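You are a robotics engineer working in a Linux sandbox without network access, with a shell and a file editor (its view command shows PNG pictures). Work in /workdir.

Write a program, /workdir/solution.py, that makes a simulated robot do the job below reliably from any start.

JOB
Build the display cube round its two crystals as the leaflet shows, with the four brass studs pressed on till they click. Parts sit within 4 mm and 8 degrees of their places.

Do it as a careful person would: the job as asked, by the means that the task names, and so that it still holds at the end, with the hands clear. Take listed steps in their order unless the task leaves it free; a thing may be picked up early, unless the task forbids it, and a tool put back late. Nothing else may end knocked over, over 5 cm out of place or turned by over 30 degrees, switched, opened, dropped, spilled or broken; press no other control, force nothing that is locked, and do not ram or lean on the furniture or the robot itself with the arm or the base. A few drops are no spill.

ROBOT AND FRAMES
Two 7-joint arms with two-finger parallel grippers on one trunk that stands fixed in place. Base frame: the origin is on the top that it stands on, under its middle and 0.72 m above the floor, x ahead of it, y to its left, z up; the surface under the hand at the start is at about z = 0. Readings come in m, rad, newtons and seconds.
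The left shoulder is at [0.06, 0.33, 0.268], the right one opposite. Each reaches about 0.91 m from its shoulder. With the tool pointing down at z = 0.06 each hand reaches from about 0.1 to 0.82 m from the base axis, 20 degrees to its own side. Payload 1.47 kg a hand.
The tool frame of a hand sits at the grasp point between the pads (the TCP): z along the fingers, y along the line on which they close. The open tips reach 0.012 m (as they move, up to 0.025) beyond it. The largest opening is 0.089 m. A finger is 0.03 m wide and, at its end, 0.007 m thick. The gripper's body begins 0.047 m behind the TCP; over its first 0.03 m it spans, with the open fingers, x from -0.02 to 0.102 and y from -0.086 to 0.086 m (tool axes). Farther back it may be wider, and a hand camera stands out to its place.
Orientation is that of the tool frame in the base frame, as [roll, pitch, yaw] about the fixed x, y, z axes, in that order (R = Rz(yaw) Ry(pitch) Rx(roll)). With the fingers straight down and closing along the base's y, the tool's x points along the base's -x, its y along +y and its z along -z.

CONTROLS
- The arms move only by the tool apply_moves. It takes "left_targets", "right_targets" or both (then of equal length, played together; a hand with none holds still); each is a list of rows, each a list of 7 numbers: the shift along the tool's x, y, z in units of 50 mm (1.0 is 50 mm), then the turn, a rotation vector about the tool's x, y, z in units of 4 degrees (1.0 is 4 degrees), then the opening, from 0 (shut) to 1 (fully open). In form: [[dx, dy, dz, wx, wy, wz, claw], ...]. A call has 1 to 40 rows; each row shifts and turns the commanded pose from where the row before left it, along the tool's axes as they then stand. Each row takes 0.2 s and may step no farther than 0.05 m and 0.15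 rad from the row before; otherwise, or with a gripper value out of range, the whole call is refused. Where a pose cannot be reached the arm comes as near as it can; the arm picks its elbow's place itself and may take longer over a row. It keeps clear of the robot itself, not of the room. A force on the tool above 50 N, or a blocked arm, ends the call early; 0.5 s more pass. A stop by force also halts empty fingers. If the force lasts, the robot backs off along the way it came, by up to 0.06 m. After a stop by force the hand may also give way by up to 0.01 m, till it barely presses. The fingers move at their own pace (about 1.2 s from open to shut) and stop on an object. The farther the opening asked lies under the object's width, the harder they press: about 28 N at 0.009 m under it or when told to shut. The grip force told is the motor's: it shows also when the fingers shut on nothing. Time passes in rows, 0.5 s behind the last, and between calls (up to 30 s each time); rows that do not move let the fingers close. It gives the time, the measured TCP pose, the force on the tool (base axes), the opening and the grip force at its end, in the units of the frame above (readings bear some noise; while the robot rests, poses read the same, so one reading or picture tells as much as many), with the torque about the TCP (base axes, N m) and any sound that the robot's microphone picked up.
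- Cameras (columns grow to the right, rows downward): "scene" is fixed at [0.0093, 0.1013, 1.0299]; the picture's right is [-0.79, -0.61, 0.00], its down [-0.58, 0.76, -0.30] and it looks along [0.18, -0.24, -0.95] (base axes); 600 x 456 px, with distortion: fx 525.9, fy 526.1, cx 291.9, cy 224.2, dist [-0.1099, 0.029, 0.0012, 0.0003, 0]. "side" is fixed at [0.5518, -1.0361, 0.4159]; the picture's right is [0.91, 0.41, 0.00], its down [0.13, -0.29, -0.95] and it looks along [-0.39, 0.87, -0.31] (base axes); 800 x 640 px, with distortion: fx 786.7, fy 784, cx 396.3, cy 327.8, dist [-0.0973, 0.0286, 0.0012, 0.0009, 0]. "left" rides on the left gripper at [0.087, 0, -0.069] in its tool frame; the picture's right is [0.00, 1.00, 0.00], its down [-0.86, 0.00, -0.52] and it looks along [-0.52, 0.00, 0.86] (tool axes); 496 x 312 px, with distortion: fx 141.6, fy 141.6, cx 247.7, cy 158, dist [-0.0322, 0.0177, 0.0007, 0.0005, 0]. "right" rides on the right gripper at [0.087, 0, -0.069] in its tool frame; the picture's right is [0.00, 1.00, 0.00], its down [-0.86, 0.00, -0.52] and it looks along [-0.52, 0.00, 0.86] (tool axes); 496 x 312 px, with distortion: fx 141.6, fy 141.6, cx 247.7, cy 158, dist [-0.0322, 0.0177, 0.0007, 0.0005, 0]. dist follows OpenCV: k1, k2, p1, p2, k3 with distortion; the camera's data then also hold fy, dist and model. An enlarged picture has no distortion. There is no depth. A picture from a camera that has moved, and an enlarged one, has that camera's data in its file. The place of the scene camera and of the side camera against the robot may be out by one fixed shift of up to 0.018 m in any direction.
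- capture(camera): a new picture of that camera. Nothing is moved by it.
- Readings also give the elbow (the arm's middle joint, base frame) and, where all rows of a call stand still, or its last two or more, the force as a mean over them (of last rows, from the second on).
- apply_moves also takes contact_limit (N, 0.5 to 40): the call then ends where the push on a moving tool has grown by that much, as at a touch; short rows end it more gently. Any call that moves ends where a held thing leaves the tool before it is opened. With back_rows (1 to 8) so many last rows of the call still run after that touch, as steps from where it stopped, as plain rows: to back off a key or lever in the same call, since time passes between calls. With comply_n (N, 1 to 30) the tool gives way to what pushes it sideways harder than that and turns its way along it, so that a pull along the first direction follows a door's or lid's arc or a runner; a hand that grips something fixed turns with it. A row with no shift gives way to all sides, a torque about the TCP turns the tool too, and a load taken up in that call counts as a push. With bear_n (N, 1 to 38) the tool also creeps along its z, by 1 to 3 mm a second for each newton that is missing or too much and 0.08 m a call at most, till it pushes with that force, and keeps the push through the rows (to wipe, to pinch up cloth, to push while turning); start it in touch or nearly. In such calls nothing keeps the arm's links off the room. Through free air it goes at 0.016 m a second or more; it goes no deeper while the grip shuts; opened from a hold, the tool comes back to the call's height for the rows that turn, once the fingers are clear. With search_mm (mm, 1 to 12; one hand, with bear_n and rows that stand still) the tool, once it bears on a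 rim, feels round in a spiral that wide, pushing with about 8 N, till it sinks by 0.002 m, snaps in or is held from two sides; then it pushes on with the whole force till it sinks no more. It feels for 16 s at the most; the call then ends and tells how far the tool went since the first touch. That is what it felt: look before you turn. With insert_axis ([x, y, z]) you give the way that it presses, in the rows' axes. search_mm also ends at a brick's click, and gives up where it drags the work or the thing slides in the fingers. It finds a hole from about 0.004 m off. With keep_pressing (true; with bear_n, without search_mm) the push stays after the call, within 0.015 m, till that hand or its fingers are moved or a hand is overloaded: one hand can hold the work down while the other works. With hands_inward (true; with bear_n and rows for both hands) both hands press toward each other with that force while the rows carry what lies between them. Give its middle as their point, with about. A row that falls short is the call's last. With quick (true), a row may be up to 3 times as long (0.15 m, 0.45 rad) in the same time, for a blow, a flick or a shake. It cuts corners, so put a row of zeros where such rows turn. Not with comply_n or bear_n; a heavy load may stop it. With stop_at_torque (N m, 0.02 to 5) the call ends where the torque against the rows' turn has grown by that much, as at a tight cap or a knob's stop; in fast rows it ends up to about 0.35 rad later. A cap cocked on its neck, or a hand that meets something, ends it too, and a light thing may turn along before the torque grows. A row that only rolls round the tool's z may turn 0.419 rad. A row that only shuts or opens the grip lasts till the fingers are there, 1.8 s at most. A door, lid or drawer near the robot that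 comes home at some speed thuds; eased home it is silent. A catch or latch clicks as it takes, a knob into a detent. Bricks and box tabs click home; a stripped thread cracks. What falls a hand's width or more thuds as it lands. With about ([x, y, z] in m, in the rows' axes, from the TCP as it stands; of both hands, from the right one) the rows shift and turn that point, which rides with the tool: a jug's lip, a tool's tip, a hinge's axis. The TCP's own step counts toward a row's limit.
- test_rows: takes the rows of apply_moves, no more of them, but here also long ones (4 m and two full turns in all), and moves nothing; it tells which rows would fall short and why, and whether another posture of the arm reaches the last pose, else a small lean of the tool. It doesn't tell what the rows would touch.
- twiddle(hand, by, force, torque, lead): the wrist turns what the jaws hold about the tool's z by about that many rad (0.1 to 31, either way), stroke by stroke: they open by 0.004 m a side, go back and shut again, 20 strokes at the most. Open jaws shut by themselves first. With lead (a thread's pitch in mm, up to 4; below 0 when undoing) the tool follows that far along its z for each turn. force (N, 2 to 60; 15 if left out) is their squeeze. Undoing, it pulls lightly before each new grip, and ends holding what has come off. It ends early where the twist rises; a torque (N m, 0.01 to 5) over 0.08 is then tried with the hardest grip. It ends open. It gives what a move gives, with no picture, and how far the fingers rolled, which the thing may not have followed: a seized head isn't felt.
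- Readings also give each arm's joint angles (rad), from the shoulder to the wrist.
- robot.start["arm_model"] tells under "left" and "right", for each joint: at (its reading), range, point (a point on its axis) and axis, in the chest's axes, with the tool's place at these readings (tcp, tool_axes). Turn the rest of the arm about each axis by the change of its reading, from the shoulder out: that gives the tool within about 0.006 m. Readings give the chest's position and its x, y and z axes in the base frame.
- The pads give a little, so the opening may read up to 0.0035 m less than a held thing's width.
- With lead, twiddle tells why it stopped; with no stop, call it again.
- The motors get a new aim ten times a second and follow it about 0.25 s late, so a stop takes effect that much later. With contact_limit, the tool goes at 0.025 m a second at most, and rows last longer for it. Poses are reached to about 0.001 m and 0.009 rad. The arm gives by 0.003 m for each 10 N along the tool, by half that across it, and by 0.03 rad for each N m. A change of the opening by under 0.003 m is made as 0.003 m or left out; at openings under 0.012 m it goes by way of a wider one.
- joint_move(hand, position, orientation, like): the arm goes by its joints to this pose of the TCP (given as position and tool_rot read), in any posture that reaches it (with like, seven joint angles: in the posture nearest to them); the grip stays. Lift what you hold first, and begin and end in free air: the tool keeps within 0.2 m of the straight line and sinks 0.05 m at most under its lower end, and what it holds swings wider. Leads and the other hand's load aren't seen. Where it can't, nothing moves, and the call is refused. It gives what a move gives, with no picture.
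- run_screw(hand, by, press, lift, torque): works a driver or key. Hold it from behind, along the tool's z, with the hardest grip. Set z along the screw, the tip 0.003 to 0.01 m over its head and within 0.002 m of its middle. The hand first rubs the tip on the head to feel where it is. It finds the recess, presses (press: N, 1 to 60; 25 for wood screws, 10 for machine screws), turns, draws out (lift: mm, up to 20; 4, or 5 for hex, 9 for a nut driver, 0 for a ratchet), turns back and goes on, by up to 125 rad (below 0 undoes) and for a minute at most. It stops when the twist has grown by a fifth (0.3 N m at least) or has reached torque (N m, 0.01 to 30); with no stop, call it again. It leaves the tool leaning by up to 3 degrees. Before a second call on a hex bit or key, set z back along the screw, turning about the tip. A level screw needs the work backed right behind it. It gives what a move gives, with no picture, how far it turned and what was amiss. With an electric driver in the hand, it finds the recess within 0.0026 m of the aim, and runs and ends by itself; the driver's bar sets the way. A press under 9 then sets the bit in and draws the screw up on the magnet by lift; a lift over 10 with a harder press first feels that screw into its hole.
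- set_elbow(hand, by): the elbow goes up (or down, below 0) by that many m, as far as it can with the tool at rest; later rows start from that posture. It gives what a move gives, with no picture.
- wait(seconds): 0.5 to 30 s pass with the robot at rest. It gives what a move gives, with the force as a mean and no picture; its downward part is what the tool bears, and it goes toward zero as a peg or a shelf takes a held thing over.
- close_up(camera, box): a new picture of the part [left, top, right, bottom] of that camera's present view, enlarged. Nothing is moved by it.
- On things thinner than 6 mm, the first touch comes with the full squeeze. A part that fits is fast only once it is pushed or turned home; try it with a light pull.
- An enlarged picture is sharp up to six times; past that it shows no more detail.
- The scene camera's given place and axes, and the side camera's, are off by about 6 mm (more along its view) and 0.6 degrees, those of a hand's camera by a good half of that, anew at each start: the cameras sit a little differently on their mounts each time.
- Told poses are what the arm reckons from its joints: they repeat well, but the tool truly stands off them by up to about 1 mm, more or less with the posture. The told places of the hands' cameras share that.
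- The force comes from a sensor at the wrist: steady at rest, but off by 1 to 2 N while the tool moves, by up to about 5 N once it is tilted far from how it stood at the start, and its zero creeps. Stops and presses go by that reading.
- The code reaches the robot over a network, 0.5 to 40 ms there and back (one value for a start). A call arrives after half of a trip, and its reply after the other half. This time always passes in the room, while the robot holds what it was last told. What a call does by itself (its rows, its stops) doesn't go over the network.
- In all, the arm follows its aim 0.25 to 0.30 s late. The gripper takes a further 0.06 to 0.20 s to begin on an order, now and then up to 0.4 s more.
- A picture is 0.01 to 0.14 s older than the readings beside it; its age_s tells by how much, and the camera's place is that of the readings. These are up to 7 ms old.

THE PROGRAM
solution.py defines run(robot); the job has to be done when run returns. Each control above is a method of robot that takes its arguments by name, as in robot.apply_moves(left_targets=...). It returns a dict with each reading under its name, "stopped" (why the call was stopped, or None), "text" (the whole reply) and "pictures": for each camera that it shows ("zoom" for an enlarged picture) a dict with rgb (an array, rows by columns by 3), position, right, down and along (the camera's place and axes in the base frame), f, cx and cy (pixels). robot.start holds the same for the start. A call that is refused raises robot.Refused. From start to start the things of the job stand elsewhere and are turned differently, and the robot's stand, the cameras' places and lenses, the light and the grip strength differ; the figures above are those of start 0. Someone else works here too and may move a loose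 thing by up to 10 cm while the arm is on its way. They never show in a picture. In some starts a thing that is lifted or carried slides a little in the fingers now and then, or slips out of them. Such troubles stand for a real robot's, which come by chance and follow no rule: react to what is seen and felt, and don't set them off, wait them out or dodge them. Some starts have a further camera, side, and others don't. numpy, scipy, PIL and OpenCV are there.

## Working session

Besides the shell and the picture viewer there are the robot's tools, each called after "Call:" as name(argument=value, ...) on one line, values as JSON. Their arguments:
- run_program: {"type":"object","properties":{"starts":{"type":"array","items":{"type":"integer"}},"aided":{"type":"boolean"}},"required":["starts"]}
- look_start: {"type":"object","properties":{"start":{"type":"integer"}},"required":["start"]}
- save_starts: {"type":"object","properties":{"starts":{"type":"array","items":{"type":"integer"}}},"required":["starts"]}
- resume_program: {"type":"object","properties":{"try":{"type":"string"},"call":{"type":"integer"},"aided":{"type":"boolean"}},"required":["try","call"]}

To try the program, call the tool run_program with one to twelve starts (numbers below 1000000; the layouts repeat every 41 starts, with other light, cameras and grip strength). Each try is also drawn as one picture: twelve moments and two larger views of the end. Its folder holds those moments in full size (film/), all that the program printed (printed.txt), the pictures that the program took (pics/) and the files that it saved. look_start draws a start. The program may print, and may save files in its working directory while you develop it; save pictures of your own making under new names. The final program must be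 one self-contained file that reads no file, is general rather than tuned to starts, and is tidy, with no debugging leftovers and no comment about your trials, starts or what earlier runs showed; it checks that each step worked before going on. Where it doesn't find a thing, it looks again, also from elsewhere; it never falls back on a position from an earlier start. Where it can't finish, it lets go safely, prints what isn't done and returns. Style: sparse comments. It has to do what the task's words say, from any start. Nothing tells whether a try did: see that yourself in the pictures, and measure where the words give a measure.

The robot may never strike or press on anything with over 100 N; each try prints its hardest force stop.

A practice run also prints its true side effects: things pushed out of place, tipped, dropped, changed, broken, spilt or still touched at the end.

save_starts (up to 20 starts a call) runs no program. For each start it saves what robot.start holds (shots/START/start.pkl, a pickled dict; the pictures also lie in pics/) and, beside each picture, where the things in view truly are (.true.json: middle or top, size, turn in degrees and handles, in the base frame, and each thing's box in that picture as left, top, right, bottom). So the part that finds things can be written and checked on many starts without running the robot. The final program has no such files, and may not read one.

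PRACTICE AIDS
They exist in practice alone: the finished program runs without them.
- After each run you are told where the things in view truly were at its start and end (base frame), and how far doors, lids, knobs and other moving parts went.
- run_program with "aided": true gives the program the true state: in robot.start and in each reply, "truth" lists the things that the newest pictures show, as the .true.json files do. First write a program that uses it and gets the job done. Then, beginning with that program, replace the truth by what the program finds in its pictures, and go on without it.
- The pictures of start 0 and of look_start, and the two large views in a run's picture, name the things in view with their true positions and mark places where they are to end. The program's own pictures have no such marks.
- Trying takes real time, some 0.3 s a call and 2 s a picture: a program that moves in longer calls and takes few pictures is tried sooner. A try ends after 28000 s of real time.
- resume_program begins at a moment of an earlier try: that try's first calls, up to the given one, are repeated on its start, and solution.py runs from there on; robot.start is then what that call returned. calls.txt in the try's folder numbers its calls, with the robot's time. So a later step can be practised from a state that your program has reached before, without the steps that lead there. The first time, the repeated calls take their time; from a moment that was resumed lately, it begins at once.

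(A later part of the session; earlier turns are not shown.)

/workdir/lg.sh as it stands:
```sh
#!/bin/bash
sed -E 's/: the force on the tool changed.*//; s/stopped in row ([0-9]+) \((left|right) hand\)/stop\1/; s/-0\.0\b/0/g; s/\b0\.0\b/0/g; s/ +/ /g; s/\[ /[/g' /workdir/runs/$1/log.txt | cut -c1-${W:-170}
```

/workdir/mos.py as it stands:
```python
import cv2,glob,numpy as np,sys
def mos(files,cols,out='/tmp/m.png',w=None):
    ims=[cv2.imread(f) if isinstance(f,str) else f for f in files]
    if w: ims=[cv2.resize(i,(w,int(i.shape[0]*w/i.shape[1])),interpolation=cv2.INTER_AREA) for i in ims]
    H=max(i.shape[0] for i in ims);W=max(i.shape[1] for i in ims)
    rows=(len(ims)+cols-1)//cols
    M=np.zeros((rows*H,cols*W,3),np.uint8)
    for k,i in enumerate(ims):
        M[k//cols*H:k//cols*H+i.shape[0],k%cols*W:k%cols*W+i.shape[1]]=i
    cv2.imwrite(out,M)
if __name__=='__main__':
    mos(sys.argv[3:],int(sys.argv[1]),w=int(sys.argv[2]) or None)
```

Call:
run_program(starts=[7,9,10,2], aided=true)

```text
start 7: the program ran to its end; ended at 980 s after 692 calls; force stops 0; side effects: none; picture: runs/025_start7/film.png
truly, at the start (base frame, m): cube plinth middle [0.312, 0.1, 0.02], turned -90.0 degrees; tall crystal middle [0.147, 0.071, 0.035], turned -155.0 degrees; squat crystal middle [0.423, 0.169, 0.022], turned 66.0 degrees; mirror pane middle [0.376, 0.339, 0.066], turned -112.0 degrees; side pane middle [0.251, 0.431, 0.065], turned -112.0 degrees; side pane middle [0.222, 0.357, 0.065], turned -112.0 degrees; chrome clip middle [0.177, -0.148, 0.015], turned 85.0 degrees; chrome clip middle [0.441, 0.068, 0.015], turned -131.0 degrees; chrome clip middle [0.184, -0.081, 0.015], turned 68.0 degrees; chrome clip middle [0.281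, -0.245, 0.015], turned -179.0 degrees; top pane middle [0.414, -0.159, 0.014], turned -91.0 degrees; brass stud middle [0.311, -0.037, 0.008], turned -76.0 degrees; brass stud middle [0.11, -0.03, 0.008], turned 8.0 degrees; brass stud middle [0.16, -0.271, 0.008], turned 144.0 degrees; brass stud middle [0.254, -0.198, 0.008], turned 40.0 degrees; display cube leaflet middle [0.596, 0.1, 0.133], turned -90.0 degrees
truly, at the end (base frame, m): cube plinth middle [0.312, 0.099, 0.02], turned -91.0 degrees; tall crystal middle [0.304, 0.129, 0.053], turned 113.0 degrees; squat crystal middle [0.304, 0.068, 0.04], turned -17.0 degrees; mirror pane middle [0.369, 0.099, 0.074], turned -91.0 degrees; side pane middle [0.312, 0.021, 0.073], turned 89.0 degrees; side pane middle [0.314, 0.177, 0.073], turned -91.0 degrees; chrome clip middle [0.177, -0.148, 0.015], turned 85.0 degrees; chrome clip middle [0.14, 0.178, 0.01], turned -77.0 degrees; chrome clip middle [0.184, -0.081, 0.015], turned 68.0 degrees; chrome clip middle [0.281, -0.245, 0.015], turned -179.0 degrees; top pane middle [0.414, -0.159, 0.014], turned -91.0 degrees; brass stud middle [0.311, -0.037, 0.008], turned -76.0 degrees; brass stud middle [0.11, -0.03, 0.008], turned 8.0 degrees; brass stud middle [0.16, -0.271, 0.008], turned 144.0 degrees; brass stud middle [0.254, -0.198, 0.008], turned 40.0 degrees; short branch middle [0.232, -0.668, 0.037], turned 90.0 degrees
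stopped: the clip doesn't get to its place
not done: clip, clip, clip, clip, top pane, stud, stud, stud, stud

start 9: the program ran to its end; ended at 747 s after 514 calls; force stops 0; side effects: none; picture: runs/025_start9/film.png
truly, at the start (base frame, m): cube plinth middle [0.238, 0.017, 0.02], turned -95.0 degrees; tall crystal middle [0.308, -0.18, 0.035], turned -137.0 degrees; squat crystal middle [0.44, -0.045, 0.022], turned -58.0 degrees; mirror pane middle [0.364, 0.263, 0.066], turned -102.0 degrees; side pane middle [0.225, 0.332, 0.065], turned -102.0 degrees; side pane middle [0.209, 0.254, 0.065], turned -102.0 degrees; chrome clip middle [0.355, -0.063, 0.015], turned 43.0 degrees; chrome clip middle [0.432, -0.218, 0.015], turned -113.0 degrees; chrome clip middle [0.189, -0.116, 0.015], turned 51.0 degrees; chrome clip middle [0.345, -0.106, 0.015], turned 134.0 degrees; top pane middle [0.312, -0.339, 0.014], turned -68.0 degrees; brass stud middle [0.428, -0.113, 0.008], turned -49.0 degrees; brass stud middle [0.199, -0.376, 0.008], turned -76.0 degrees; brass stud middle [0.353, 0.025, 0.008], turned -156.0 degrees; brass stud middle [0.452, 0.014, 0.008], turned 49.0 degrees; display cube leaflet middle [0.587, -0.013, 0.133], turned -89.0 degrees
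truly, at the end (base frame, m): cube plinth middle [0.238, 0.017, 0.02], turned -95.0 degrees; tall crystal middle [0.233, 0.05, 0.053], turned -172.0 degrees; squat crystal middle [0.227, -0.014, 0.04], turned -95.0 degrees; mirror pane middle [0.294, 0.012, 0.074], turned -95.0 degrees; side pane middle [0.231, -0.061, 0.073], turned -95.0 degrees; side pane middle [0.245, 0.095, 0.073], turned -95.0 degrees; chrome clip middle [0.214, 0.098, 0.133], turned 85.0 degrees; chrome clip middle [0.2, -0.058, 0.133], turned -95.0 degrees; chrome clip middle [0.263, -0.064, 0.133], turned -95.0 degrees; chrome clip middle [0.277, 0.092, 0.133], turned 85.0 degrees; top pane middle [0.239, 0.016, 0.148], turned -96.0 degrees; brass stud middle [0.2, -0.058, 0.147], turned -57.0 degrees; brass stud middle [0.263, -0.064, 0.147], turned -114.0 degrees; brass stud middle [0.214, 0.098, 0.147], turned -163.0 degrees; brass stud middle [0.277, 0.092, 0.147], turned 43.0 degrees; short branch middle [0.232, -0.768, 0.037], turned 90.0 degrees
the cube is built

start 10: the program ran to its end; ended at 812 s after 547 calls; force stops 0; side effects: none; picture: runs/025_start10/film.png
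truly, at the start (base frame, m): cube plinth middle [0.273, 0.014, 0.02], turned 77.0 degrees; tall crystal middle [0.446, -0.041, 0.035], turned 29.0 degrees; squat crystal middle [0.426, 0.083, 0.022], turned -151.0 degrees; mirror pane middle [0.409, 0.249, 0.066], turned -102.0 degrees; side pane middle [0.27, 0.319, 0.065], turned -102.0 degrees; side pane middle [0.254, 0.241, 0.065], turned -102.0 degrees; chrome clip middle [0.148, 0.119, 0.015], turned 37.0 degrees; chrome clip middle [0.15, -0.078, 0.015], turned 29.0 degrees; chrome clip middle [0.169, -0.416, 0.015], turned 108.0 degrees; chrome clip middle [0.418, -0.138, 0.015], turned -31.0 degrees; top pane middle [0.32, -0.229, 0.014], turned -89.0 degrees; brass stud middle [0.068, -0.035, 0.008], turned -122.0 degrees; brass stud middle [0.154, -0.127, 0.008], turned -126.0 degrees; brass stud middle [0.106, -0.227, 0.008], turned -112.0 degrees; brass stud middle [0.397, -0.356, 0.008], turned -64.0 degrees; pane holder middle [0.311, 0.27, 0.014], turned -102.0 degrees
truly, at the end (base frame, m): cube plinth middle [0.273, 0.014, 0.02], turned 77.0 degrees; tall crystal middle [0.275, -0.017, 0.053], turned 166.0 degrees; squat crystal middle [0.288, 0.043, 0.04], turned 136.0 degrees; mirror pane middle [0.219, 0.026, 0.074], turned -103.0 degrees; side pane middle [0.291, 0.09, 0.073], turned -103.0 degrees; side pane middle [0.256, -0.063, 0.073], turned -103.0 degrees; chrome clip middle [0.225, -0.055, 0.133], turned 77.0 degrees; chrome clip middle [0.26, 0.097, 0.133], turned 78.0 degrees; chrome clip middle [0.322, 0.083, 0.133], turned -103.0 degrees; chrome clip middle [0.288, -0.07, 0.133], turned 77.0 degrees; top pane middle [0.274, 0.014, 0.148], turned -103.0 degrees; brass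 stud middle [0.322, 0.083, 0.147], turned -65.0 degrees; brass stud middle [0.225, -0.055, 0.147], turned -138.0 degrees; brass stud middle [0.26, 0.097, 0.147], turned -123.0 degrees; brass stud middle [0.288, -0.07, 0.147], turned -18.0 degrees; short branch middle [0.232, -0.768, 0.037], turned 90.0 degrees
the cube is built

start 2: the program ran to its end; ended at 793 s after 558 calls; force stops 0; side effects: none; picture: runs/025_start2/film.png
truly, at the start (base frame, m): cube plinth middle [0.314, -0.094, 0.02], turned -88.0 degrees; tall crystal middle [0.444, 0.029, 0.035], turned 174.0 degrees; squat crystal middle [0.428, -0.202, 0.022], turned 88.0 degrees; mirror pane middle [0.419, 0.167, 0.066], turned -94.0 degrees; side pane middle [0.272, 0.219, 0.065], turned -94.0 degrees; side pane middle [0.266, 0.139, 0.065], turned -94.0 degrees; chrome clip middle [0.289, -0.228, 0.015], turned -150.0 degrees; chrome clip middle [0.286, -0.313, 0.015], turned -169.0 degrees; chrome clip middle [0.173, -0.099, 0.015], turned -174.0 degrees; chrome clip middle [0.268, -0.431, 0.015], turned -39.0 degrees; top pane middle [0.419, -0.372, 0.014], turned 88.0 degrees; brass stud middle [0.102, -0.06, 0.008], turned -44.0 degrees; brass stud middle [0.022, -0.217, 0.008], turned 159.0 degrees; brass stud middle [0.066, -0.12, 0.008], turned -167.0 degrees; brass stud middle [0.223, -0.249, 0.008], turned -24.0 degrees; display cube leaflet middle [0.596, -0.1, 0.133], turned -90.0 degrees
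truly, at the end (base frame, m): cube plinth middle [0.314, -0.094, 0.02], turned -88.0 degrees; tall crystal middle [0.306, -0.063, 0.053], turned 169.0 degrees; squat crystal middle [0.307, -0.124, 0.04], turned 29.0 degrees; mirror pane middle [0.37, -0.092, 0.074], turned -89.0 degrees; side pane middle [0.317, -0.172, 0.073], turned -88.0 degrees; side pane middle [0.313, -0.015, 0.073], turned -89.0 degrees; chrome clip middle [0.345, -0.014, 0.133], turned -88.0 degrees; chrome clip middle [0.285, -0.173, 0.133], turned -88.0 degrees; chrome clip middle [0.281, -0.016, 0.133], turned -89.0 degrees; chrome clip middle [0.349, -0.171, 0.133], turned 92.0 degrees; top pane middle [0.314, -0.093, 0.148], turned 91.0 degrees; brass stud middle [0.281, -0.016, 0.147], turned -40.0 degrees; brass stud middle [0.349, -0.172, 0.147], turned -172.0 degrees; brass stud middle [0.345, -0.014, 0.147], turned -104.0 degrees; brass stud middle [0.285, -0.173, 0.147], turned 40.0 degrees
the cube is built
```

```bash
cd /workdir; W=190 ./lg.sh 025_start7 | grep -n -A400 "pick clip" | head -150
```

```text
211:pick clip 0 right 0 0.0132 0.016 [] 520.1
212- sight clip [439.7 67.6 0 | 0 0 50.8] off [1.2 0.1 0 | 0 0 1.1] 0.65 0.74 TRUE[1.1 -0.7 0. ] t0
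213- gap 0.0128 [0.1 0.4 -0.1] [0.5 0.3 -0.5 | 0.1 -0.1 0.1] None
214- grip [-0.6 -0.3 0 | 0 0 0] 0.64 TRUE[0.6 -0.3 0. ] t0
215- lifted 0.0128 [0.1 0.5 -0.6] None
216- measure plinth [1.5 -0.8 0 | 0 0 0] 0.5 TRUE[-1.7 1. -0. ] t0
217- load 0 0.87 0.0128 TRUE[1.5 -1.2 -0.4] t0
218- measure side pane [-84.4 0.3 18.0 | 0 0.2 0.4] 0.91 TRUE[-0.3 1.7 0.5] t0
219- at [-0.2 -0.1 9.1 | -0.1 0 0.1] [0.2 0.4 0. ] 0.0128
220- load 0 0.89 0.0128 TRUE[1.4 -0.8 -0.1] t0
221- at [-0.1 -0.2 9.0 | -0.1 0 -0.3] [-0.5 0.3 6.7] 0.0128
222- load 0 0.89 0.0128 TRUE[1.3 -0.7 -0. ] t0
223- at [1.4 -0.4 8.9 | 0.1 0 0.5] [-2.6 0.3 8.2] 0.0128
224- load 0 0.89 0.0128 TRUE[1.8 -1.5 0.1] t0
225- MISSED
226- load 0 0.88 0.0128 TRUE[1.5 -0.7 0.5] t0
227- measure side pane [-84.5 0.3 18.0 | 0 0.4 0.4] 0.48 TRUE[-0.5 0.8 0.5] t0
228- at [0.8 -0.2 0.2 | 0.1 0.1 -0.6] [0.1 0.3 0.2] 0.0128
229- at [0.1 0 -0.1 | -0.2 -0.2 0] [0.4 0.5 7.2] 0.0128
230- at [0.1 0 -0.1 | -0.2 -0.2 0] [0.4 0.5 7.2] 0.0128
231- measure clip [-83.1 -57.4 118.0 | -0.2 -0.2 -179.5] 0 OLD[3.8 -18.1 9. ] t0
232-LOST the clip is not where it was
233- TRUTH clip [((0.14, 0.178, 0.01), 90), ((0.177, -0.148, 0.015), 0), ((0.184, -0.081, 0.015), 0), ((0.281, -0.245, 0.015), 0)]
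234- examine clip [(0, np.float64(0.09)), (90, np.float64(0.11)), (90, np.float64(0.15))] [264.5 179.4 118.0 | 0 0 173.7] OLD[-11.4 -1.9 14. ] t0
235-outlook right [235.2 138.9 372.6 | -165.5 0 91.2] 3 21 608.7
236- guess 0.23 90 [131.6 175.8 0 | 0 0 -166.0] TRUE[-8.7 -0.1 0. ] t90
237- examine clip [(0, np.float64(0.17)), (90, np.float64(0.09)), (90, np.float64(0.39))] [131.6 176.1 0 | 0 0 -166.2] TRUE[-8.6 0.2 -0. ] t90
238:pick clip 90 left 0.9000000000000001 0.013200000000000005 0.016 relay [np.float64(0)] 620.8
239- sight clip [131.9 176.2 0 | 0 0 -166.7] off [-0.3 0.1 0 | 0 0 -0.5] 0.64 0.68 TRUE[-8.3 0.1 -0. ] t90
240- gap 0.0293 [-0.6 0.2 1.2] [20.4 0.7 -15.8 | -0.1 -0.6 0.2] stop3
241-LOST the clip is not where it was
242- TRUTH clip [((0.14, 0.178, 0.01), 90), ((0.177, -0.148, 0.015), 0), ((0.184, -0.081, 0.015), 0), ((0.281, -0.245, 0.015), 0)]
243- examine clip [(0, np.float64(0.12)), (90, np.float64(0.14)), (90, np.float64(0.41))] [131.8 176.0 0 | 0 0 -165.9] TRUE[-8.5 0.1 -0. ] t90
244:pick clip 90 left 0.9000000000000001 0.013200000000000005 0.016 relay [np.float64(0)] 660.5
245- sight clip [132.0 176.0 0 | 0 0 -166.5] off [-0.3 0.1 0 | 0 0 -0.6] 0.65 0.77 TRUE[-8.2 -0.1 -0. ] t90
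246- gap 0.0293 [-0.9 0.2 0.5] [21.2 -0.3 -17.0 | 0.4 -0.2 0.1] stop3
247-LOST the clip is not where it was
248- TRUTH clip [((0.14, 0.178, 0.01), 90), ((0.177, -0.148, 0.015), 0), ((0.184, -0.081, 0.015), 0), ((0.281, -0.245, 0.015), 0)]
249- examine clip [(0, np.float64(0.1)), (90, np.float64(0.09)), (90, np.float64(0.28))] [132.4 176.1 0 | 0 0 -166.9] TRUE[-7.8 -0.1 -0. ] t90
250-outlook left [116.3 136.2 377.5 | -165.7 -0.5 -90.1] 5 15 701.7
251- guess 0.45 90 [132.1 176.8 0 | 0 0 -171.0] TRUE[-8. 0. -0.] t90
252- examine clip [(0, np.float64(0.13)), (90, np.float64(0.13)), (90, np.float64(0.37))] [131.9 176.2 0 | 0 0 -166.8] TRUE[-8.3 0.2 -0. ] t90
253:pick clip 90 left 0.9000000000000001 0.013200000000000005 0.016 relay [np.float64(0)] 721.8
254- sight clip [132.1 175.9 0 | 0 0 -166.7] off [-0.2 0.4 0 | 0 0 0.1] 0.63 0.69 TRUE[-8.2 -0.2 -0. ] t90
255- gap 0.0293 [-0.2 0. -0.2] [21.6 -0.5 -16.5 | 0 -0.2 0] stop3
256-LOST the clip is not where it was
257- TRUTH clip [((0.14, 0.178, 0.01), 90), ((0.177, -0.148, 0.015), 0), ((0.184, -0.081, 0.015), 0), ((0.281, -0.245, 0.015), 0)]
258- examine clip [(0, np.float64(0.12)), (90, np.float64(0.11)), (90, np.float64(0.41))] [131.6 176.4 0 | 0 0 -167.4] TRUE[-8.5 0.2 -0. ] t90
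259:pick clip 90 left 0.9000000000000001 0.013200000000000005 0.016 relay [np.float64(0)] 751.2
260- sight clip [132.4 176.3 0 | 0 0 -166.7] off [-0.7 0.2 0 | 0 0 0.7] 0.65 0.68 TRUE[-7.8 0.1 -0. ] t90
261- gap 0.0287 [-0.1 0.2 0. ] [22.3 0 -17.3 | 0 -0.1 0.2] stop3
262-LOST the clip is not where it was
263- TRUTH clip [((0.14, 0.178, 0.01), 90), ((0.177, -0.148, 0.015), 0), ((0.184, -0.081, 0.015), 0), ((0.281, -0.245, 0.015), 0)]
264- examine clip [(0, np.float64(0.12)), (90, np.float64(0.12)), (90, np.float64(0.4))] [131.9 176.1 0 | 0 0 -166.9] TRUE[-8.3 0. -0. ] t90
265:pick clip 90 left 0.9000000000000001 0.013200000000000005 0.016 relay [np.float64(0)] 780.7
266- sight clip [132.3 175.4 0 | 0 0 -166.9] off [-0.2 0.8 0 | 0 0 0] 0.66 0.62 TRUE[-8.1 -0.7 -0. ] t90
267- gap 0.0296 [-0.6 0.5 0.3] [21.7 -0.1 -16.9 | -0.2 -0.3 0.2] stop2
268-LOST the clip is not where it was
269- TRUTH clip [((0.14, 0.178, 0.01), 90), ((0.177, -0.148, 0.015), 0), ((0.184, -0.081, 0.015), 0), ((0.281, -0.245, 0.015), 0)]
270- examine clip [(0, np.float64(0.1)), (90, np.float64(0.1)), (90, np.float64(0.37))] [132.3 176.0 0 | 0 0 -166.8] TRUE[-8. -0.2 -0. ] t90
271:pick clip 90 left 0.9000000000000001 0.013200000000000005 0.016 relay [np.float64(0)] 810.0
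272- sight clip [131.9 176.1 0 | 0 0 -166.6] off [0.3 -0.1 0 | 0 0 0.2] 0.68 0.7 TRUE[-8.3 -0. -0. ] t90
273- gap 0.0293 [-0.1 0.4 0.3] [21.4 -0.5 -17.4 | -0.2 -0.3 0.2] stop2
274-LOST the clip is not where it was
275- TRUTH clip [((0.14, 0.178, 0.01), 90), ((0.177, -0.148, 0.015), 0), ((0.184, -0.081, 0.015), 0), ((0.281, -0.245, 0.015), 0)]
276- examine clip [(0, np.float64(0.12)), (90, np.float64(0.12)), (90, np.float64(0.4))] [131.7 176.4 0 | 0 0 -166.8] TRUE[-8.5 0.3 -0. ] t90
277:pick clip 90 left 0.9000000000000001 0.013200000000000005 0.016 relay [np.float64(0)] 839.7
278- sight clip [132.0 176.0 0 | 0 0 -166.5] off [-0.2 0.4 0 | 0 0 0.3] 0.65 0.64 TRUE[-8.3 -0.1 -0. ] t90
279- gap 0.0293 [-0.8 0.5 0.6] [21.0 -0.5 -16.7 | -0.1 -0.3 0.1] stop2
280-LOST the clip is not where it was
281- TRUTH clip [((0.14, 0.178, 0.01), 90), ((0.177, -0.148, 0.015), 0), ((0.184, -0.081, 0.015), 0), ((0.281, -0.245, 0.015), 0)]
282- examine clip [(0, np.float64(0.1)), (90, np.float64(0.12)), (90, np.float64(0.37))] [132.2 175.9 0 | 0 0 -167.2] TRUE[-8.1 -0.3 -0. ] t90
283:pick clip 90 left 0.9000000000000001 0.013200000000000005 0.016 relay [np.float64(0)] 869.2
284- sight clip [132.0 176.0 0 | 0 0 -166.6] off [0.2 -0.1 0 | 0 0 0.5] 0.66 0.72 TRUE[-8.3 -0.1 -0. ] t90
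285- gap 0.0293 [-0.1 0.4 -0.4] [21.9 0.1 -17.4 | -0.1 0.1 -0.2] stop3
286-LOST the clip is not where it was
287- TRUTH clip [((0.14, 0.178, 0.01), 90), ((0.177, -0.148, 0.015), 0), ((0.184, -0.081, 0.015), 0), ((0.281, -0.245, 0.015), 0)]
288- examine clip [(0, np.float64(0.11)), (90, np.float64(0.12)), (90, np.float64(0.39))] [131.9 176.2 0 | 0 0 -167.1] TRUE[-8.3 0. -0. ] t90
289:pick clip 90 left 0.9000000000000001 0.013200000000000005 0.016 relay [np.float64(0)] 898.6
290- sight clip [131.8 176.3 0 | 0 0 -166.5] off [0 -0.1 0 | 0 0 0.6] 0.66 0.68 TRUE[-8.3 0.2 -0. ] t90
291- gap 0.0287 [-0.4 0.6 0.1] [21.2 -0.4 -17.0 | -0.1 -0.2 0.2] stop3
292-LOST the clip is not where it was
293- TRUTH clip [((0.14, 0.178, 0.01), 90), ((0.177, -0.148, 0.015), 0), ((0.184, -0.081, 0.015), 0), ((0.281, -0.245, 0.015), 0)]
294- examine clip [(0, np.float64(0.11)), (90, np.float64(0.2)), (90, np.float64(0.49))] [132.0 176.4 0 | 0 0 -167.6] TRUE[-8.2 0.2 -0. ] t90
295:pick clip 90 left 0.9000000000000001 0.013200000000000005 0.016 relay [np.float64(0)] 928.0
296- sight clip [131.8 176.2 0 | 0 0 -166.7] off [0.2 0.2 0 | 0 0 0.9] 0.63 0.62 TRUE[-8.4 0.1 -0. ] t90
297- gap 0.0293 [-1. 0.3 0.3] [20.9 0.1 -16.4 | 0 -0.3 -0.2] stop2
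298-LOST the clip is not where it was
299- TRUTH clip [((0.14, 0.178, 0.01), 90), ((0.177, -0.148, 0.015), 0), ((0.184, -0.081, 0.015), 0), ((0.281, -0.245, 0.015), 0)]
300- examine clip [(0, np.float64(0.09)), (90, np.float64(0.12)), (90, np.float64(0.38))] [132.0 176.1 0 | 0 0 -167.0] TRUE[-8.3 -0. -0. ] t90
301:pick clip 90 left 0.9000000000000001 0.013200000000000005 0.016 relay [np.float64(0)] 957.4
302- sight clip [131.6 176.0 0 | 0 0 -166.7] off [0.4 0 0 | 0 0 0.3] 0.64 0.7 TRUE[-8.6 0. -0. ] t90
303- gap 0.0296 [-0.2 0.2 0.3] [20.7 -0.4 -16.6 | 0.2 -0.3 0.1] stop3
304-LOST the clip is not where it was
305- TRUTH clip [((0.14, 0.178, 0.01), 90), ((0.177, -0.148, 0.015), 0), ((0.184, -0.081, 0.015), 0), ((0.281, -0.245, 0.015), 0)]
```

```bash
cd /workdir && W=170 ./lg.sh 025_start7 | sed -n '1,12p;100,212p' | grep -v "^cal"; ls runs/025_start7/*.jpg | sed -n '60,110p' | xargs -n1 basename | tr '\n' ' '
```

```text
outlook right [228.7 17.7 379.8 | -165.4 0 -90.7] 9 332 8.2
outlook left [351.6 145.6 379.4 | -165.3 -0.1 89.0] 9 168 15.6
surveyed ('le', '') ('pl', 'TRUE[4.5 -1. -0. ] t0') ('ra', '') ('mi', 'TRUE[-0.7 -10.6 -0. ] t0') ('si', 'TRUE[11.7 -1. 0.5] t0') ('si', 'TRUE[11.2 -0.3 0.5] t0') ('to', 
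mount [3.2034 -0.1968 3.0627 -4.3386 7.2693 2.6242 2.3336 6.4083 -1.4358 1.7379 -2.7528 0.2949] 0.2947233416502864 0.8756092151459198
 load 19.8 0.26 0.0049 TRUE[-0.2 -6.2 -12.5] t6
 MISSED
 load 19.8 0.25 0.0049 TRUE[-0.8 -5.8 -12.5] t6
 foot [-1.0 -0.6 0 | 0 0 0] 0.6 TRUE[0.2 -5.3 -12.5] t6
 measure plinth [0.2 0 0 | 0 0 -0.1] 0.97 TRUE[-0.2 0.1 0. ] t0
 at [1.6 1.0 22.6 | -0.2 0 0] [-0.8 -1.7 -0.5] 0.0049
 load 20.0 0.28 0.0049 OLD[-1.9 -4.2 4.4] t6
 MISSED
 load 19.8 0.27 0.0049 TRUE[-0.2 -6.1 -12.7] t7
 foot [-0.7 0.3 0 | 0 0 0] 0.64 TRUE[0.5 -5.4 -12.7] t7
 measure plinth [-0.1 -0.1 0 | 0 0 0] 0.96 TRUE[-0.1 0.2 0. ] t0
 at [-2.1 0.3 28.0 | 0.5 0.3 -0.3] [-0.4 0.2 -1. ] 0.0052
 load 20.0 0.27 0.0052 OLD[0.5 -6. 0.1] t7
 MISSED
 load 19.8 0.27 0.0049 TRUE[1.4 -5.3 -12.5] t7
 foot [0.4 0.4 0 | 0 0 0] 0.5 TRUE[1. -6.7 -12.5] t7
 measure plinth [-0.1 -0.2 0 | 0 0 0] 0.86 TRUE[-0. 0.4 0. ] t0
 at [1.3 -2.0 39.4 | -0.3 -0.2 -0.1] [-0.2 0.5 0.5] 0.0049
 load 19.8 0.27 0.0049 TRUE[1.8 -5.5 -12.4] t6
 MISSED
 load 19.8 0.27 0.0049 TRUE[1.5 -6.4 -12.3] t7
 foot [1.1 -0.6 0 | 0 0 0] 0.55 TRUE[0.4 -5.8 -12.3] t7
 measure plinth [0.2 0.2 0 | 0 0 0] 0.95 TRUE[-0.2 0.2 0. ] t0
 at [-1.2 2.9 24.2 | 0.7 0.1 0] [0.3 -0.3 0.2] 0.0052
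 load 20.0 0.26 0.0052 OLD[0.9 -6.3 2.9] t7
 MISSED
TROUBLE the mirror doesn't go in
 load 20.0 0.32 0.0052 TRUE[1.2 -5.3 -12.9] t7
 set down [0.6 0.6 19.6 | 0.1 0 0] [0.1 0.4 0.2] stop8
pick mirror 0 left 0 0.005 0.016 [] 304.2
 sight mirror [375.1 338.1 10.0 | 0 0 -21.8] off [0 0 0 | 0 0 0] 0.81 0.77 TRUE[0.9 0.2 -0. ] t0
 gap 0.0049 [0.1 -0.1 0. ] [0.2 0.4 -0.3 | 0 -0.1 0] None
 grip [-0.7 0 0 | 0 0 0] 0.76 TRUE[0.3 -0.1 0. ] t0
 lifted 0.0049 [0. 0.1 -1. ] None
 measure plinth [-0.2 0 0 | 0 0 0] 0.93 TRUE[-0. 0.2 0. ] t0
 load 0 0.75 0.0049 TRUE[0.6 -0.1 -0.2] t0
 foot [0.3 -0.2 0 | 0 0 0] 0.96 TRUE[0.3 0.2 -0.2] t0
 measure plinth [-0.1 0 0 | 0 0 0] 0.94 TRUE[0.1 0.2 0. ] t0
 at [0.2 0.2 0 | 0.1 0 -0.1] [0.1 0.2 0.4] 0.0049
 measure mirror [-0.5 55.7 17.9 | -0.1 -0.1 90.0] 0.96 TRUE[0.6 0.1 0.1] t0
 measure plinth [0.2 -0.3 0 | 0 0 0] 0.41 TRUE[-0.1 0.5 0. ] t0
 inspect [0 0 0 | 0 0.2 0.1] 0.56 TRUE[0.8 0.9 0. ] t0 [0.1 0.5 0.9 | 0.1 0.5 0] 0.6
pick side pane 0 right 0.5 0.005 0.016 [] 356.2
 sight side pane [221.6 357.1 10.0 | 0 0.1 -111.5] off [-1.0 0 0 | 0 0.1 0.4] 0.86 0.94 TRUE[0.2 -0.5 0.5] t0
 gap 0.0049 [-0.2 0. 0.1] [-0.1 -0.3 0 | 0 0.1 0.1] None
 grip [-0.1 0 0 | 0 0 0] 0.55 TRUE[-1.3 0. 0.5] t0
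 lifted 0.0049 [0.1 0.5 -0.9] None
 measure plinth [0 0 0 | 0 0 0.2] 0.7 TRUE[-0.1 0.5 0. ] t0
 load 0.5 0.77 0.0049 TRUE[-0.2 0.6 0.9] t0
 foot [0.2 -1.2 0 | 0 0 0] 0.73 TRUE[-0.4 1.8 0.9] t0
 measure plinth [-0.1 0.3 0 | 0 0 0.2] 0.82 TRUE[0. 0.2 0. ] t0
 at [0.3 -0.3 -0.4 | 0 -0.1 -0.2] [-0.2 0.3 0.2] 0.0049
 measure side pane [-77.8 -0.2 18.0 | 0 -0.2 0.4] 0.95 TRUE[-0. 1.7 0.5] t0
 measure plinth [0.4 -0.2 0 | 0 0 0.1] 0.84 TRUE[-0.4 0.4 0. ] t0
 inspect [-0.1 0.3 0 | 0 0 0.1] 0.51 TRUE[-0.2 1.7 0.5] t0 [-0.1 0.2 1.3 | -0.2 -0.2 0] 0.6
pick side pane 0 left 0.5 0.005 0.016 [] 410.4
 sight side pane [251.1 430.4 10.0 | 0 0 -112.1] off [0 0 0 | 0 0 -0.2] 0.83 0.92 TRUE[-0.5 -0.3 0.5] t0
 gap 0.0049 [0.2 0.9 0. ] [-0.3 -0.3 -0.2 | -0.1 0.1 0] None
 grip [0.3 0 0 | 0 0 0] 0.3 TRUE[-0.1 0.1 0.5] t0
 lifted 0.0049 [-0.3 0.2 -0.6] None
 measure plinth [-0.4 0.3 0 | 0 0 -0.2] 0.82 TRUE[0. 0.1 0. ] t0
 load 5.3 0.69 0.0049 TRUE[-0. -2. 1.] t2
 foot [-0.6 0.8 0 | 0 0 0] 0.78 TRUE[0.6 -2.7 1. ] t2
 measure plinth [-0.4 0.2 0 | 0 0 -0.1] 0.78 TRUE[0.5 -0.1 -0. ] t0
 at [-0.5 0.2 19.6 | 0.1 0.1 -0.1] [0.1 0. 0.3] 0.0049
 load 5.3 0.7 0.0049 TRUE[0.2 -3. 0.9] t2
 MISSED
 load 5.3 0.69 0.0049 TRUE[0.5 -1.8 0.4] t2
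 foot [0.5 0.2 0 | 0 0 0] 0.52 TRUE[0. -2.1 0.4] t2
 measure plinth [0.1 0.2 0 | 0 0 -0.1] 0.78 TRUE[0.3 -0.2 -0. ] t0
 at [0 -0.1 19.4 | 0 0 0] [0.1 0.3 0.5] 0.0049
 load 5.3 0.71 0.0049 TRUE[-0.1 -2.7 1.1] t2
 MISSED
 load 5.3 0.67 0.0049 TRUE[-0. -2.7 0.5] t2
 foot [-0.8 -0.4 0 | 0 0 0] 0.78 TRUE[0.8 -2.3 0.5] t2
 measure plinth [0.2 -0.1 0 | 0 0 0] 0.82 TRUE[0.1 -0.1 -0. ] t0
 at [-0.6 -0.9 19.7 | 0 0.1 0] [-0.1 -0.2 0.4] 0.0049
 load 5.3 0.71 0.0049 TRUE[0.6 -2. 0.8] t2
 MISSED
 load 5.3 0.68 0.0049 TRUE[1.4 -2.6 0.5] t2
 foot [0.2 0 0 | 0 0 0] 0.74 TRUE[1.1 -2.6 0.5] t2
 measure plinth [0 -0.1 0 | 0 0 0] 0.79 TRUE[0.1 -0. -0. ] t0
 at [-0.7 0.4 19.3 | -0.2 0 0] [0.2 0.2 0.5] 0.0049
 load 5.3 0.7 0.0049 TRUE[0.8 -2.7 1.2] t2
 MISSED
 load 5.3 0.68 0.0049 TRUE[1.1 -2.5 1.2] t2
 foot [0.5 -0.1 0 | 0 0 0] 0.78 TRUE[0.6 -2.4 0.2] t2
 measure plinth [-0.5 0 0 | 0 0 -0.1] 0.81 TRUE[0.7 -0. -0. ] t0
 at [-0.7 0.5 19.4 | -0.2 -0.1 0.1] [-0.2 0.4 0.9] 0.0049
 load 5.3 0.7 0.0049 TRUE[0.4 -2.9 1.1] t2
 MISSED
 load 5.3 0.69 0.0049 TRUE[0.3 -3. 0.3] t2
 foot [0.3 0 0 | 0 0 0] 0.56 TRUE[-0.1 -3. 0.3] t2
 measure plinth [0.2 0 0 | 0 0 0] 0.82 TRUE[0.4 -0. -0. ] t0
 at [0.7 -0.2 19.8 | 0.2 -0.2 0.1] [0. -0.8 0.6] 0.0052
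 load 5.3 0.69 0.0052 TRUE[-0.6 -2.6 0.7] t2
 MISSED
 load 5.3 0.68 0.0049 TRUE[-0.3 -2.6 0.4] t2
 foot [-0.5 0.1 0 | 0 0 0] 0.89 TRUE[0.1 -2.8 0.4] t2
 measure plinth [0.2 0.1 0 | 0 0 0] 0.83 TRUE[0.2 -0.1 -0. ] t0
 at [-0.1 -1.6 19.4 | -0.2 -0.1 -0.1] [-0.3 0.5 0.4] 0.0049
 load 5.3 0.69 0.0049 TRUE[0.8 -2.5 1.1] t2
 MISSED
 load 5.3 0.68 0.0049 TRUE[0.6 -2.6 0.6] t2
 foot [-0.1 -0.1 0 | 0 0 0] 0.59 TRUE[0.7 -2.4 0.6] t2
 measure plinth [0.4 -0.3 0 | 0 0 0] 0.69 TRUE[-0.2 0.1 -0. ] t0
 at [1.0 2.8 17.3 | 0.3 0.3 0.1] [-0.5 0.6 -0.2] 0.0049
 load 5.3 0.68 0.0049 TRUE[0.6 -2.8 1.2] t2
 measure side pane [80.0 -2.8 18.0 | 0.4 0.2 -180.0] 0.82 TRUE[0.5 -3.5 0.5] t0
 measure plinth [0.6 0 0 | 0 0 0] 0.35 TRUE[-0.8 0.1 -0. ] t0
 inspect [0.1 0.6 0 | 0 1.2 0] 0.57 TRUE[0.7 -1.8 0.5] t0 [0 0.2 3.1 | 0.1 0.1 0] 0.61
pick clip 0 right 0 0.0132 0.016 [] 520.1
 sight clip [439.7 67.6 0 | 0 0 50.8] off [1.2 0.1 0 | 0 0 1.1] 0.65 0.74 TRUE[1.1 -0.7 0. ] t0
s060_load_mirror.jpg s061_load_mirror.jpg s062_foot_mirror.jpg s063_measure_plinth.jpg s064_load_mirror.jpg s065_load_mirror.jpg s066_foot_mirror.jpg s067_measure_plinth.jpg s068_load_mirror.jpg s069_load_mirror.jpg s070_foot_mirror.jpg s071_measure_plinth.jpg s072_load_mirror.jpg s073_load_mirror.jpg s074_foot_mirror.jpg s075_measure_plinth.jpg s076_load_mirror.jpg s077_load_mirror.jpg s078_sight_mirror.jpg s079_grip_mirror.jpg s080_measure_plinth.jpg s081_load_mirror.jpg s082_foot_mirror.jpg s083_measure_plinth.jpg s084_measure_mirror.jpg s085_measure_plinth.jpg s086_inspect.jpg s087_sight_side_pane.jpg s088_grip_side_pane.jpg s089_measure_plinth.jpg s090_load_side_pane.jpg s091_foot_side_pane.jpg s092_measure_plinth.jpg s093_measure_side_pane.jpg s094_measure_plinth.jpg s095_inspect.jpg s096_sight_side_pane.jpg s097_grip_side_pane.jpg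 s098_measure_plinth.jpg s099_load_side_pane.jpg s100_foot_side_pane.jpg s101_measure_plinth.jpg s102_load_side_pane.jpg s103_load_side_pane.jpg s104_foot_side_pane.jpg s105_measure_plinth.jpg s106_load_side_pane.jpg s107_load_side_pane.jpg s108_foot_side_pane.jpg s109_measure_plinth.jpg s110_load_side_pane.jpg 
```

```bash
cd /workdir && W=170 ./lg.sh 025_start7 | sed -n '13,99p' | grep -v "^cal" | head -70; cd runs/025_start7; ls s1[3-5]*.jpg | tr '\n' ' '
```

```text
bias [0. 0. -1.4358] [310.8 99.7 0 | 0 0 -90.2]
mount [-0.1712 1.1027 6.3734 -0.2585 -1.4749 -12.2223 -2.8249 1.5413 0.638 -1.7401 -2.7116 10.7198] 0.3313211794806902 0.9375077099907527
bias [-0.4664 1.3704 0.638 ] [310.8 99.7 0 | 0 0 -89.7]
leaflet [590.6 100.7 0 | 0 0 -91.0] [596.7 102.8 0 | 0 0 -89.6] 0.910958904109589
reviewed ('le', '') ('pl', 'TRUE[-0.3 1.2 0. ] t0') ('to', 'TRUE[1.5 -4.1 0.5] t0') ('ra', 'OLD[-1.5 -0.1 0. ] t0') ('mi', 'TRUE[-0. 1.8 0. ] t0') ('si', 'TRUE[-0.5 -0.3 
pick tall crystal 0 right 0 0.0285 0.016 [] 85.7
 sight tall crystal [145.0 70.3 0 | 0 0 0] off [0.8 -1.1 0 | 0 0 0] 0.66 0.88 TRUE[2. 0.7 -0. ] t0
 gap 0.0284 [-0.2 0.3 0.6] [-0.2 0 -0.4 | 0 -0.1 0.2] None
 grip [-0.3 0.4 0 | 0 0 0] 0.55 TRUE[1. -1.4 0. ] t0
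 lifted 0.0284 [0.1 0.1 -0.5] None
 measure plinth [0.1 0.4 0 | 0 0 0] 0.95 TRUE[-0.4 0.8 0. ] t0
 load 0 0.71 0.0284 TRUE[0.9 -1.4 0.5] t0
 measure plinth [-0.2 -0.3 0 | 0 0 0] 0.98 TRUE[-0.2 1.1 0. ] t0
 at [0.1 0.5 -0.2 | -0.2 -0.1 0.3] [0. 0.8 0.7] 0.0284
 at [0 0.3 -0.1 | 0.5 0.1 -0.2] [0.3 2.8 6.9] 0.0284
 at [0 0.3 -0.1 | 0.5 0.1 -0.2] [0.3 2.8 6.9] 0.0284
 measure tall crystal [-31.3 -8.4 18.5 | 0.4 -0.1 89.3] 0.75 TRUE[0.7 -0.9 -0.5] t0
pick squat crystal 0 right 0 0.0375 0.016 [] 128.0
 sight squat crystal [421.4 168.6 0 | 0 0 0] off [-1.0 1.1 0 | 0 0 0] 0.77 0.76 TRUE[1.6 0.4 0.5] t0
 gap 0.0377 [0. 0.3 0.4] [0.2 0.1 0.1 | -0.1 0.2 0.1] None
 grip [0.3 0.9 0 | 0 0 0] 0.66 TRUE[0.2 -2.5 0.5] t0
 lifted 0.0041 [0.1 0.4 0.1] stop5: the held thing left the tool; the commanded pose is now the measured one
 DROPPED squat crystal [421.8 169.3 97.3 | -180.0 -0.2 -0.1] stop5: the held thing left the tool; the commanded pose is now the measured one
LOST the squat crystal is not where it was
 TRUTH squat crystal [((0.428, 0.17, 0.022), 0)]
 examine squat crystal [(0, np.float64(0.74)), (73, np.float64(0.13)), (90, np.float64(0.11)), (131, np.float64(0.1)), (180, np.float64(0.09))] [426.8 169.8 0 | 0 0 0] TR
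pick squat crystal 0 right 0 0.0375 0.016 [] 151.3
 sight squat crystal [427.7 170.0 0 | 0 0 0] off [0.9 0.1 0 | 0 0 0] 0.7 0.9 TRUE[0.3 0. 0.5] t0
 gap 0.0368 [-0.1 0.3 0.4] [-0.3 -0.3 -0.3 | -0.2 0.2 0.2] None
 grip [-0.4 1.1 0 | 0 0 0] 0.53 TRUE[0.1 -0.8 0.5] t0
 lifted 0.0368 [-0.2 0.1 -0.8] None
 measure plinth [0.2 -0.6 0 | 0 0 0] 0.96 TRUE[-0.4 1.7 0. ] t0
 load 0 0.74 0.0368 TRUE[0.1 -1.3 0.3] t0
 measure plinth [-0.3 0.1 0 | 0 0 -0.1] 0.93 TRUE[-0.1 1.6 0. ] t0
 at [-0.4 -0.1 4.8 | -0.1 0 0.1] [0.7 -0.4 0.2] 0.0368
 load 0 0.69 0.0368 TRUE[-0. -1.1 -0.3] t0
 at [-0.9 0.9 -0.1 | 0.1 0.2 -0.2] [2.5 -2.3 9. ] 0.0368
 at [-0.9 0.9 -0.1 | 0.1 0.2 -0.2] [2.5 -2.3 9. ] 0.0368
 measure squat crystal [31.3 -7.9 19.1 | 0.1 0.4 -90.2] 0.74 TRUE[-0.5 -0.4 -0.6] t0
pick mirror 0 left 0 0.005 0.016 [] 188.8
 sight mirror [374.4 337.6 10.0 | 0 0 -21.9] off [-1.0 0 0 | 0 0 0.1] 0.83 0.87 TRUE[1. 1.8 0. ] t0
 gap 0.0049 [0.8 -0.1 0. ] [0 -0.2 0.4 | 0 -0.2 0] None
 grip [-0.8 0 0 | 0 0 0] 0.76 TRUE[1. 1.5 -0. ] t0
 lifted 0.0049 [-0.3 0.3 -0.7] None
 measure plinth [0 0.9 0 | 0 0 -0.2] 0.92 TRUE[-0.1 0.7 0. ] t0
 load 4.3 0.16 0.0049 TRUE[2. 1.3 -33.2] t1
 foot [0.8 3.4 0 | 0 0 0] 0.65 TRUE[1.2 -2.1 -33.2] t1
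 measure plinth [-0.1 -0.2 0 | 0 0 -0.1] 0.97 TRUE[-0.1 0.8 0. ] t0
 at [0.7 1.9 33.6 | 0.3 0.1 0.1] [-0.6 4.1 0.8] 0.0049
 load -0.5 0.11 0.0049 TRUE[0.6 -2.6 -33.6] t0
 MISSED
 load 4.3 0.14 0.0049 TRUE[1. -1.4 -33.1] t1
 foot [0.5 2.2 0 | 0 0 0] 0.65 TRUE[0.6 -3.6 -33.1] t1
 measure plinth [0.1 0 0 | 0 0 -0.1] 0.96 TRUE[-0.2 0.8 0. ] t0
 at [-0.3 0.4 35.8 | 0.2 -0.1 0.1] [-0.2 4.4 0.8] 0.0049
 load 4.3 0.11 0.0049 TRUE[0.6 -2. -32.8] t3
 MISSED
 load 5.3 0.15 0.0052 TRUE[0.7 -1.3 -33.3] t3
 foot [1.0 3.3 0 | 0 0 0] 0.6 TRUE[-0.3 -4.7 -33.3] t3
 measure plinth [-0.3 0.2 0 | 0 0 0] 0.97 TRUE[0.1 0.6 0. ] t0
 at [0.2 2.0 36.7 | 0.1 0 0.1] [-0.1 3.3 0.3] 0.0052
 load 5.0 0.13 0.0052 TRUE[-0.1 -4.8 -32.7] t4
 MISSED
 load 6.3 0.1 0.0052 TRUE[0.6 -2.9 -32.1] t5
 foot [0.4 2.7 0 | 0 0 0] 0.65 TRUE[0.2 -5.6 -32.1] t5
 measure plinth [0.4 -0.1 0 | 0 0 -0.1] 0.97 TRUE[-0.4 0.6 0. ] t0
 at [0.9 -2.2 38.8 | -0.5 -0.1 -0.3] [-0.2 1.4 0. ] 0.0052
 load 20.0 0.29 0.0052 TRUE[-0.7 -3.3 -31.8] t6
 MISSED
 load 19.8 0.31 0.0052 TRUE[-0.3 -4.4 -12.9] t6
s130_load_side_pane.jpg s131_measure_side_pane.jpg s132_measure_plinth.jpg s133_inspect.jpg s134_sight_clip.jpg s135_grip_clip.jpg s136_measure_plinth.jpg s137_load_clip.jpg s138_measure_side_pane.jpg s139_load_clip.jpg s140_load_clip.jpg s141_load_clip.jpg s142_load_clip.jpg s143_measure_side_pane.jpg s144_measure_clip.jpg s145_examine_clip.jpg s146_examine_clip.jpg s147_examine_clip.jpg s148_examine_clip.jpg s149_sight_clip.jpg s150_examine_clip.jpg s151_examine_clip.jpg s152_sight_clip.jpg s153_examine_clip.jpg s154_examine_clip.jpg s155_examine_clip.jpg s156_examine_clip.jpg s157_sight_clip.jpg s158_examine_clip.jpg s159_examine_clip.jpg 
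```

```bash
cd /workdir/runs/025_start7; ls s0[34]*.jpg | tr '\n' ' '; python /workdir/mos.py 4 400 $(ls s0[34]*_grip_mirror.jpg | head -1) $(ls s0[34]*_load_mirror.jpg | head -1) $(ls s0[34]*_foot_mirror.jpg | head -1) s076_load_mirror.jpg s097* s099* s100* s131* s132* s133* s136* s138* s139* s143* s144* s149*; cat /workdir/src/g_see.py | sed -n '/^def slide_between/,$p'
```

```text
s030_load_squat_crystal.jpg s031_measure_plinth.jpg s032_load_squat_crystal.jpg s033_measure_squat_crystal.jpg s034_sight_mirror.jpg s035_grip_mirror.jpg s036_measure_plinth.jpg s037_load_mirror.jpg s038_foot_mirror.jpg s039_measure_plinth.jpg s040_load_mirror.jpg s041_load_mirror.jpg s042_foot_mirror.jpg s043_measure_plinth.jpg s044_load_mirror.jpg s045_load_mirror.jpg s046_foot_mirror.jpg s047_measure_plinth.jpg s048_load_mirror.jpg s049_load_mirror.jpg def slide_between(shape, pose, before, after):
    """How far a held part has sunk between two pictures from the hand, and how alike they then are."""
    fingers = silhouette(before, [solid for solid, _ in gripper_screens(before)[1:]], before.tool, .0008)
    v, u = 2 * np.array(np.nonzero((silhouette(before, shape.solids, pose, .0008) & ~fingers)[::2, ::2]))
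    if len(v) < 50:
        return 0.0, 0.0
    eye, rays = before.T[:3, 3], before.rays(np.c_[u, v])
    depth = np.min([solid.depths(put(inv(pose), eye), rays @ pose[:3, :3]) for solid in shape.solids], 0)
    hit = depth < 1
    u, v, points = u[hit], v[hit], eye + rays[hit] * depth[hit, None]
    old, new = (np.sqrt(norm(view.slopes("any", 1.5)[1])) for view in (before, after))
    slides, alike = np.arange(-.004, .0201, .00025), []
    for slide in slides:
        x, y = before.pixels(points - slide * UP).round().clip(0, before.size - 1).astype(int).T
        alike.append(np.corrcoef(old[v, u], new[y, x])[0, 1])
    best = np.argmax(np.nan_to_num(alike) - 5 * np.abs(slides))
    return slides[best], alike[best]Traceback (most recent call last):
  File "/workdir/mos.py", line 12, in <module>
    mos(sys.argv[3:],int(sys.argv[1]),w=int(sys.argv[2]) or None)
    ~~~^^^^^^^^^^^^^^^^^^^^^^^^^^^^^^^^^^^^^^^^^^^^^^^^^^^^^^^^^^
  File "/workdir/mos.py", line 4, in mos
    if w: ims=[cv2.resize(i,(w,int(i.shape[0]*w/i.shape[1])),interpolation=cv2.INTER_AREA) for i in ims]
                                   ^^^^^^^
AttributeError: 'NoneType' object has no attribute 'shape'
```

View /tmp/m.png

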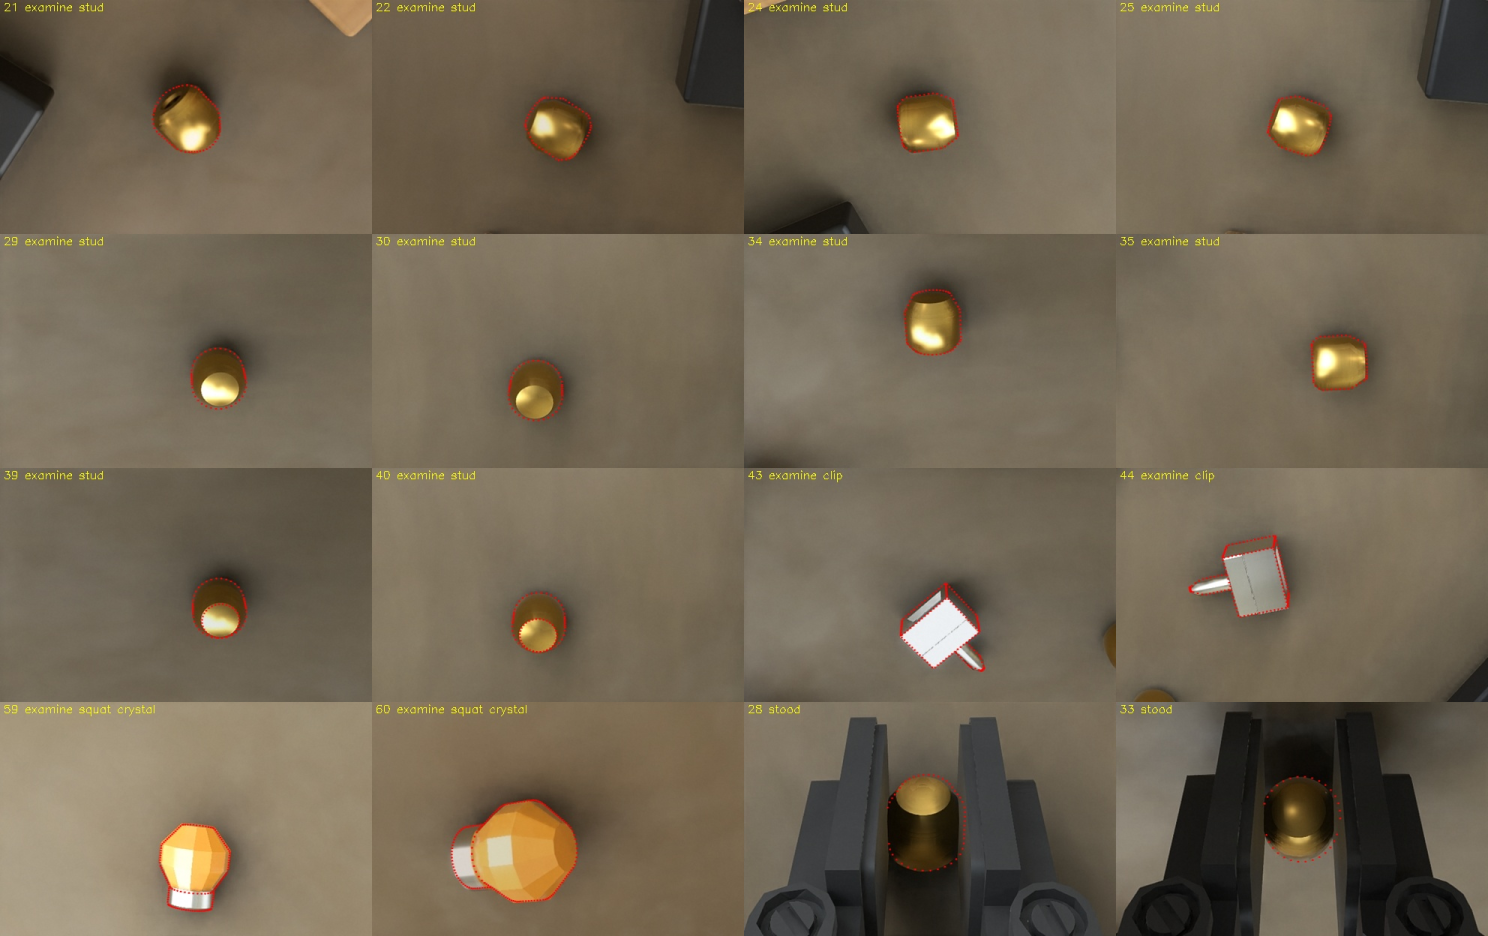

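```bash
cd /workdir/runs/025_start7; python /workdir/mos.py 4 400 s035*.jpg s037*.jpg s038*.jpg s076*.jpg s097*.jpg s099*.jpg s100*.jpg s131*.jpg s132*.jpg s133*.jpg s136*.jpg s138*.jpg s139*.jpg s143*.jpg s144*.jpg s149*.jpg
```

```text
(no output)
```

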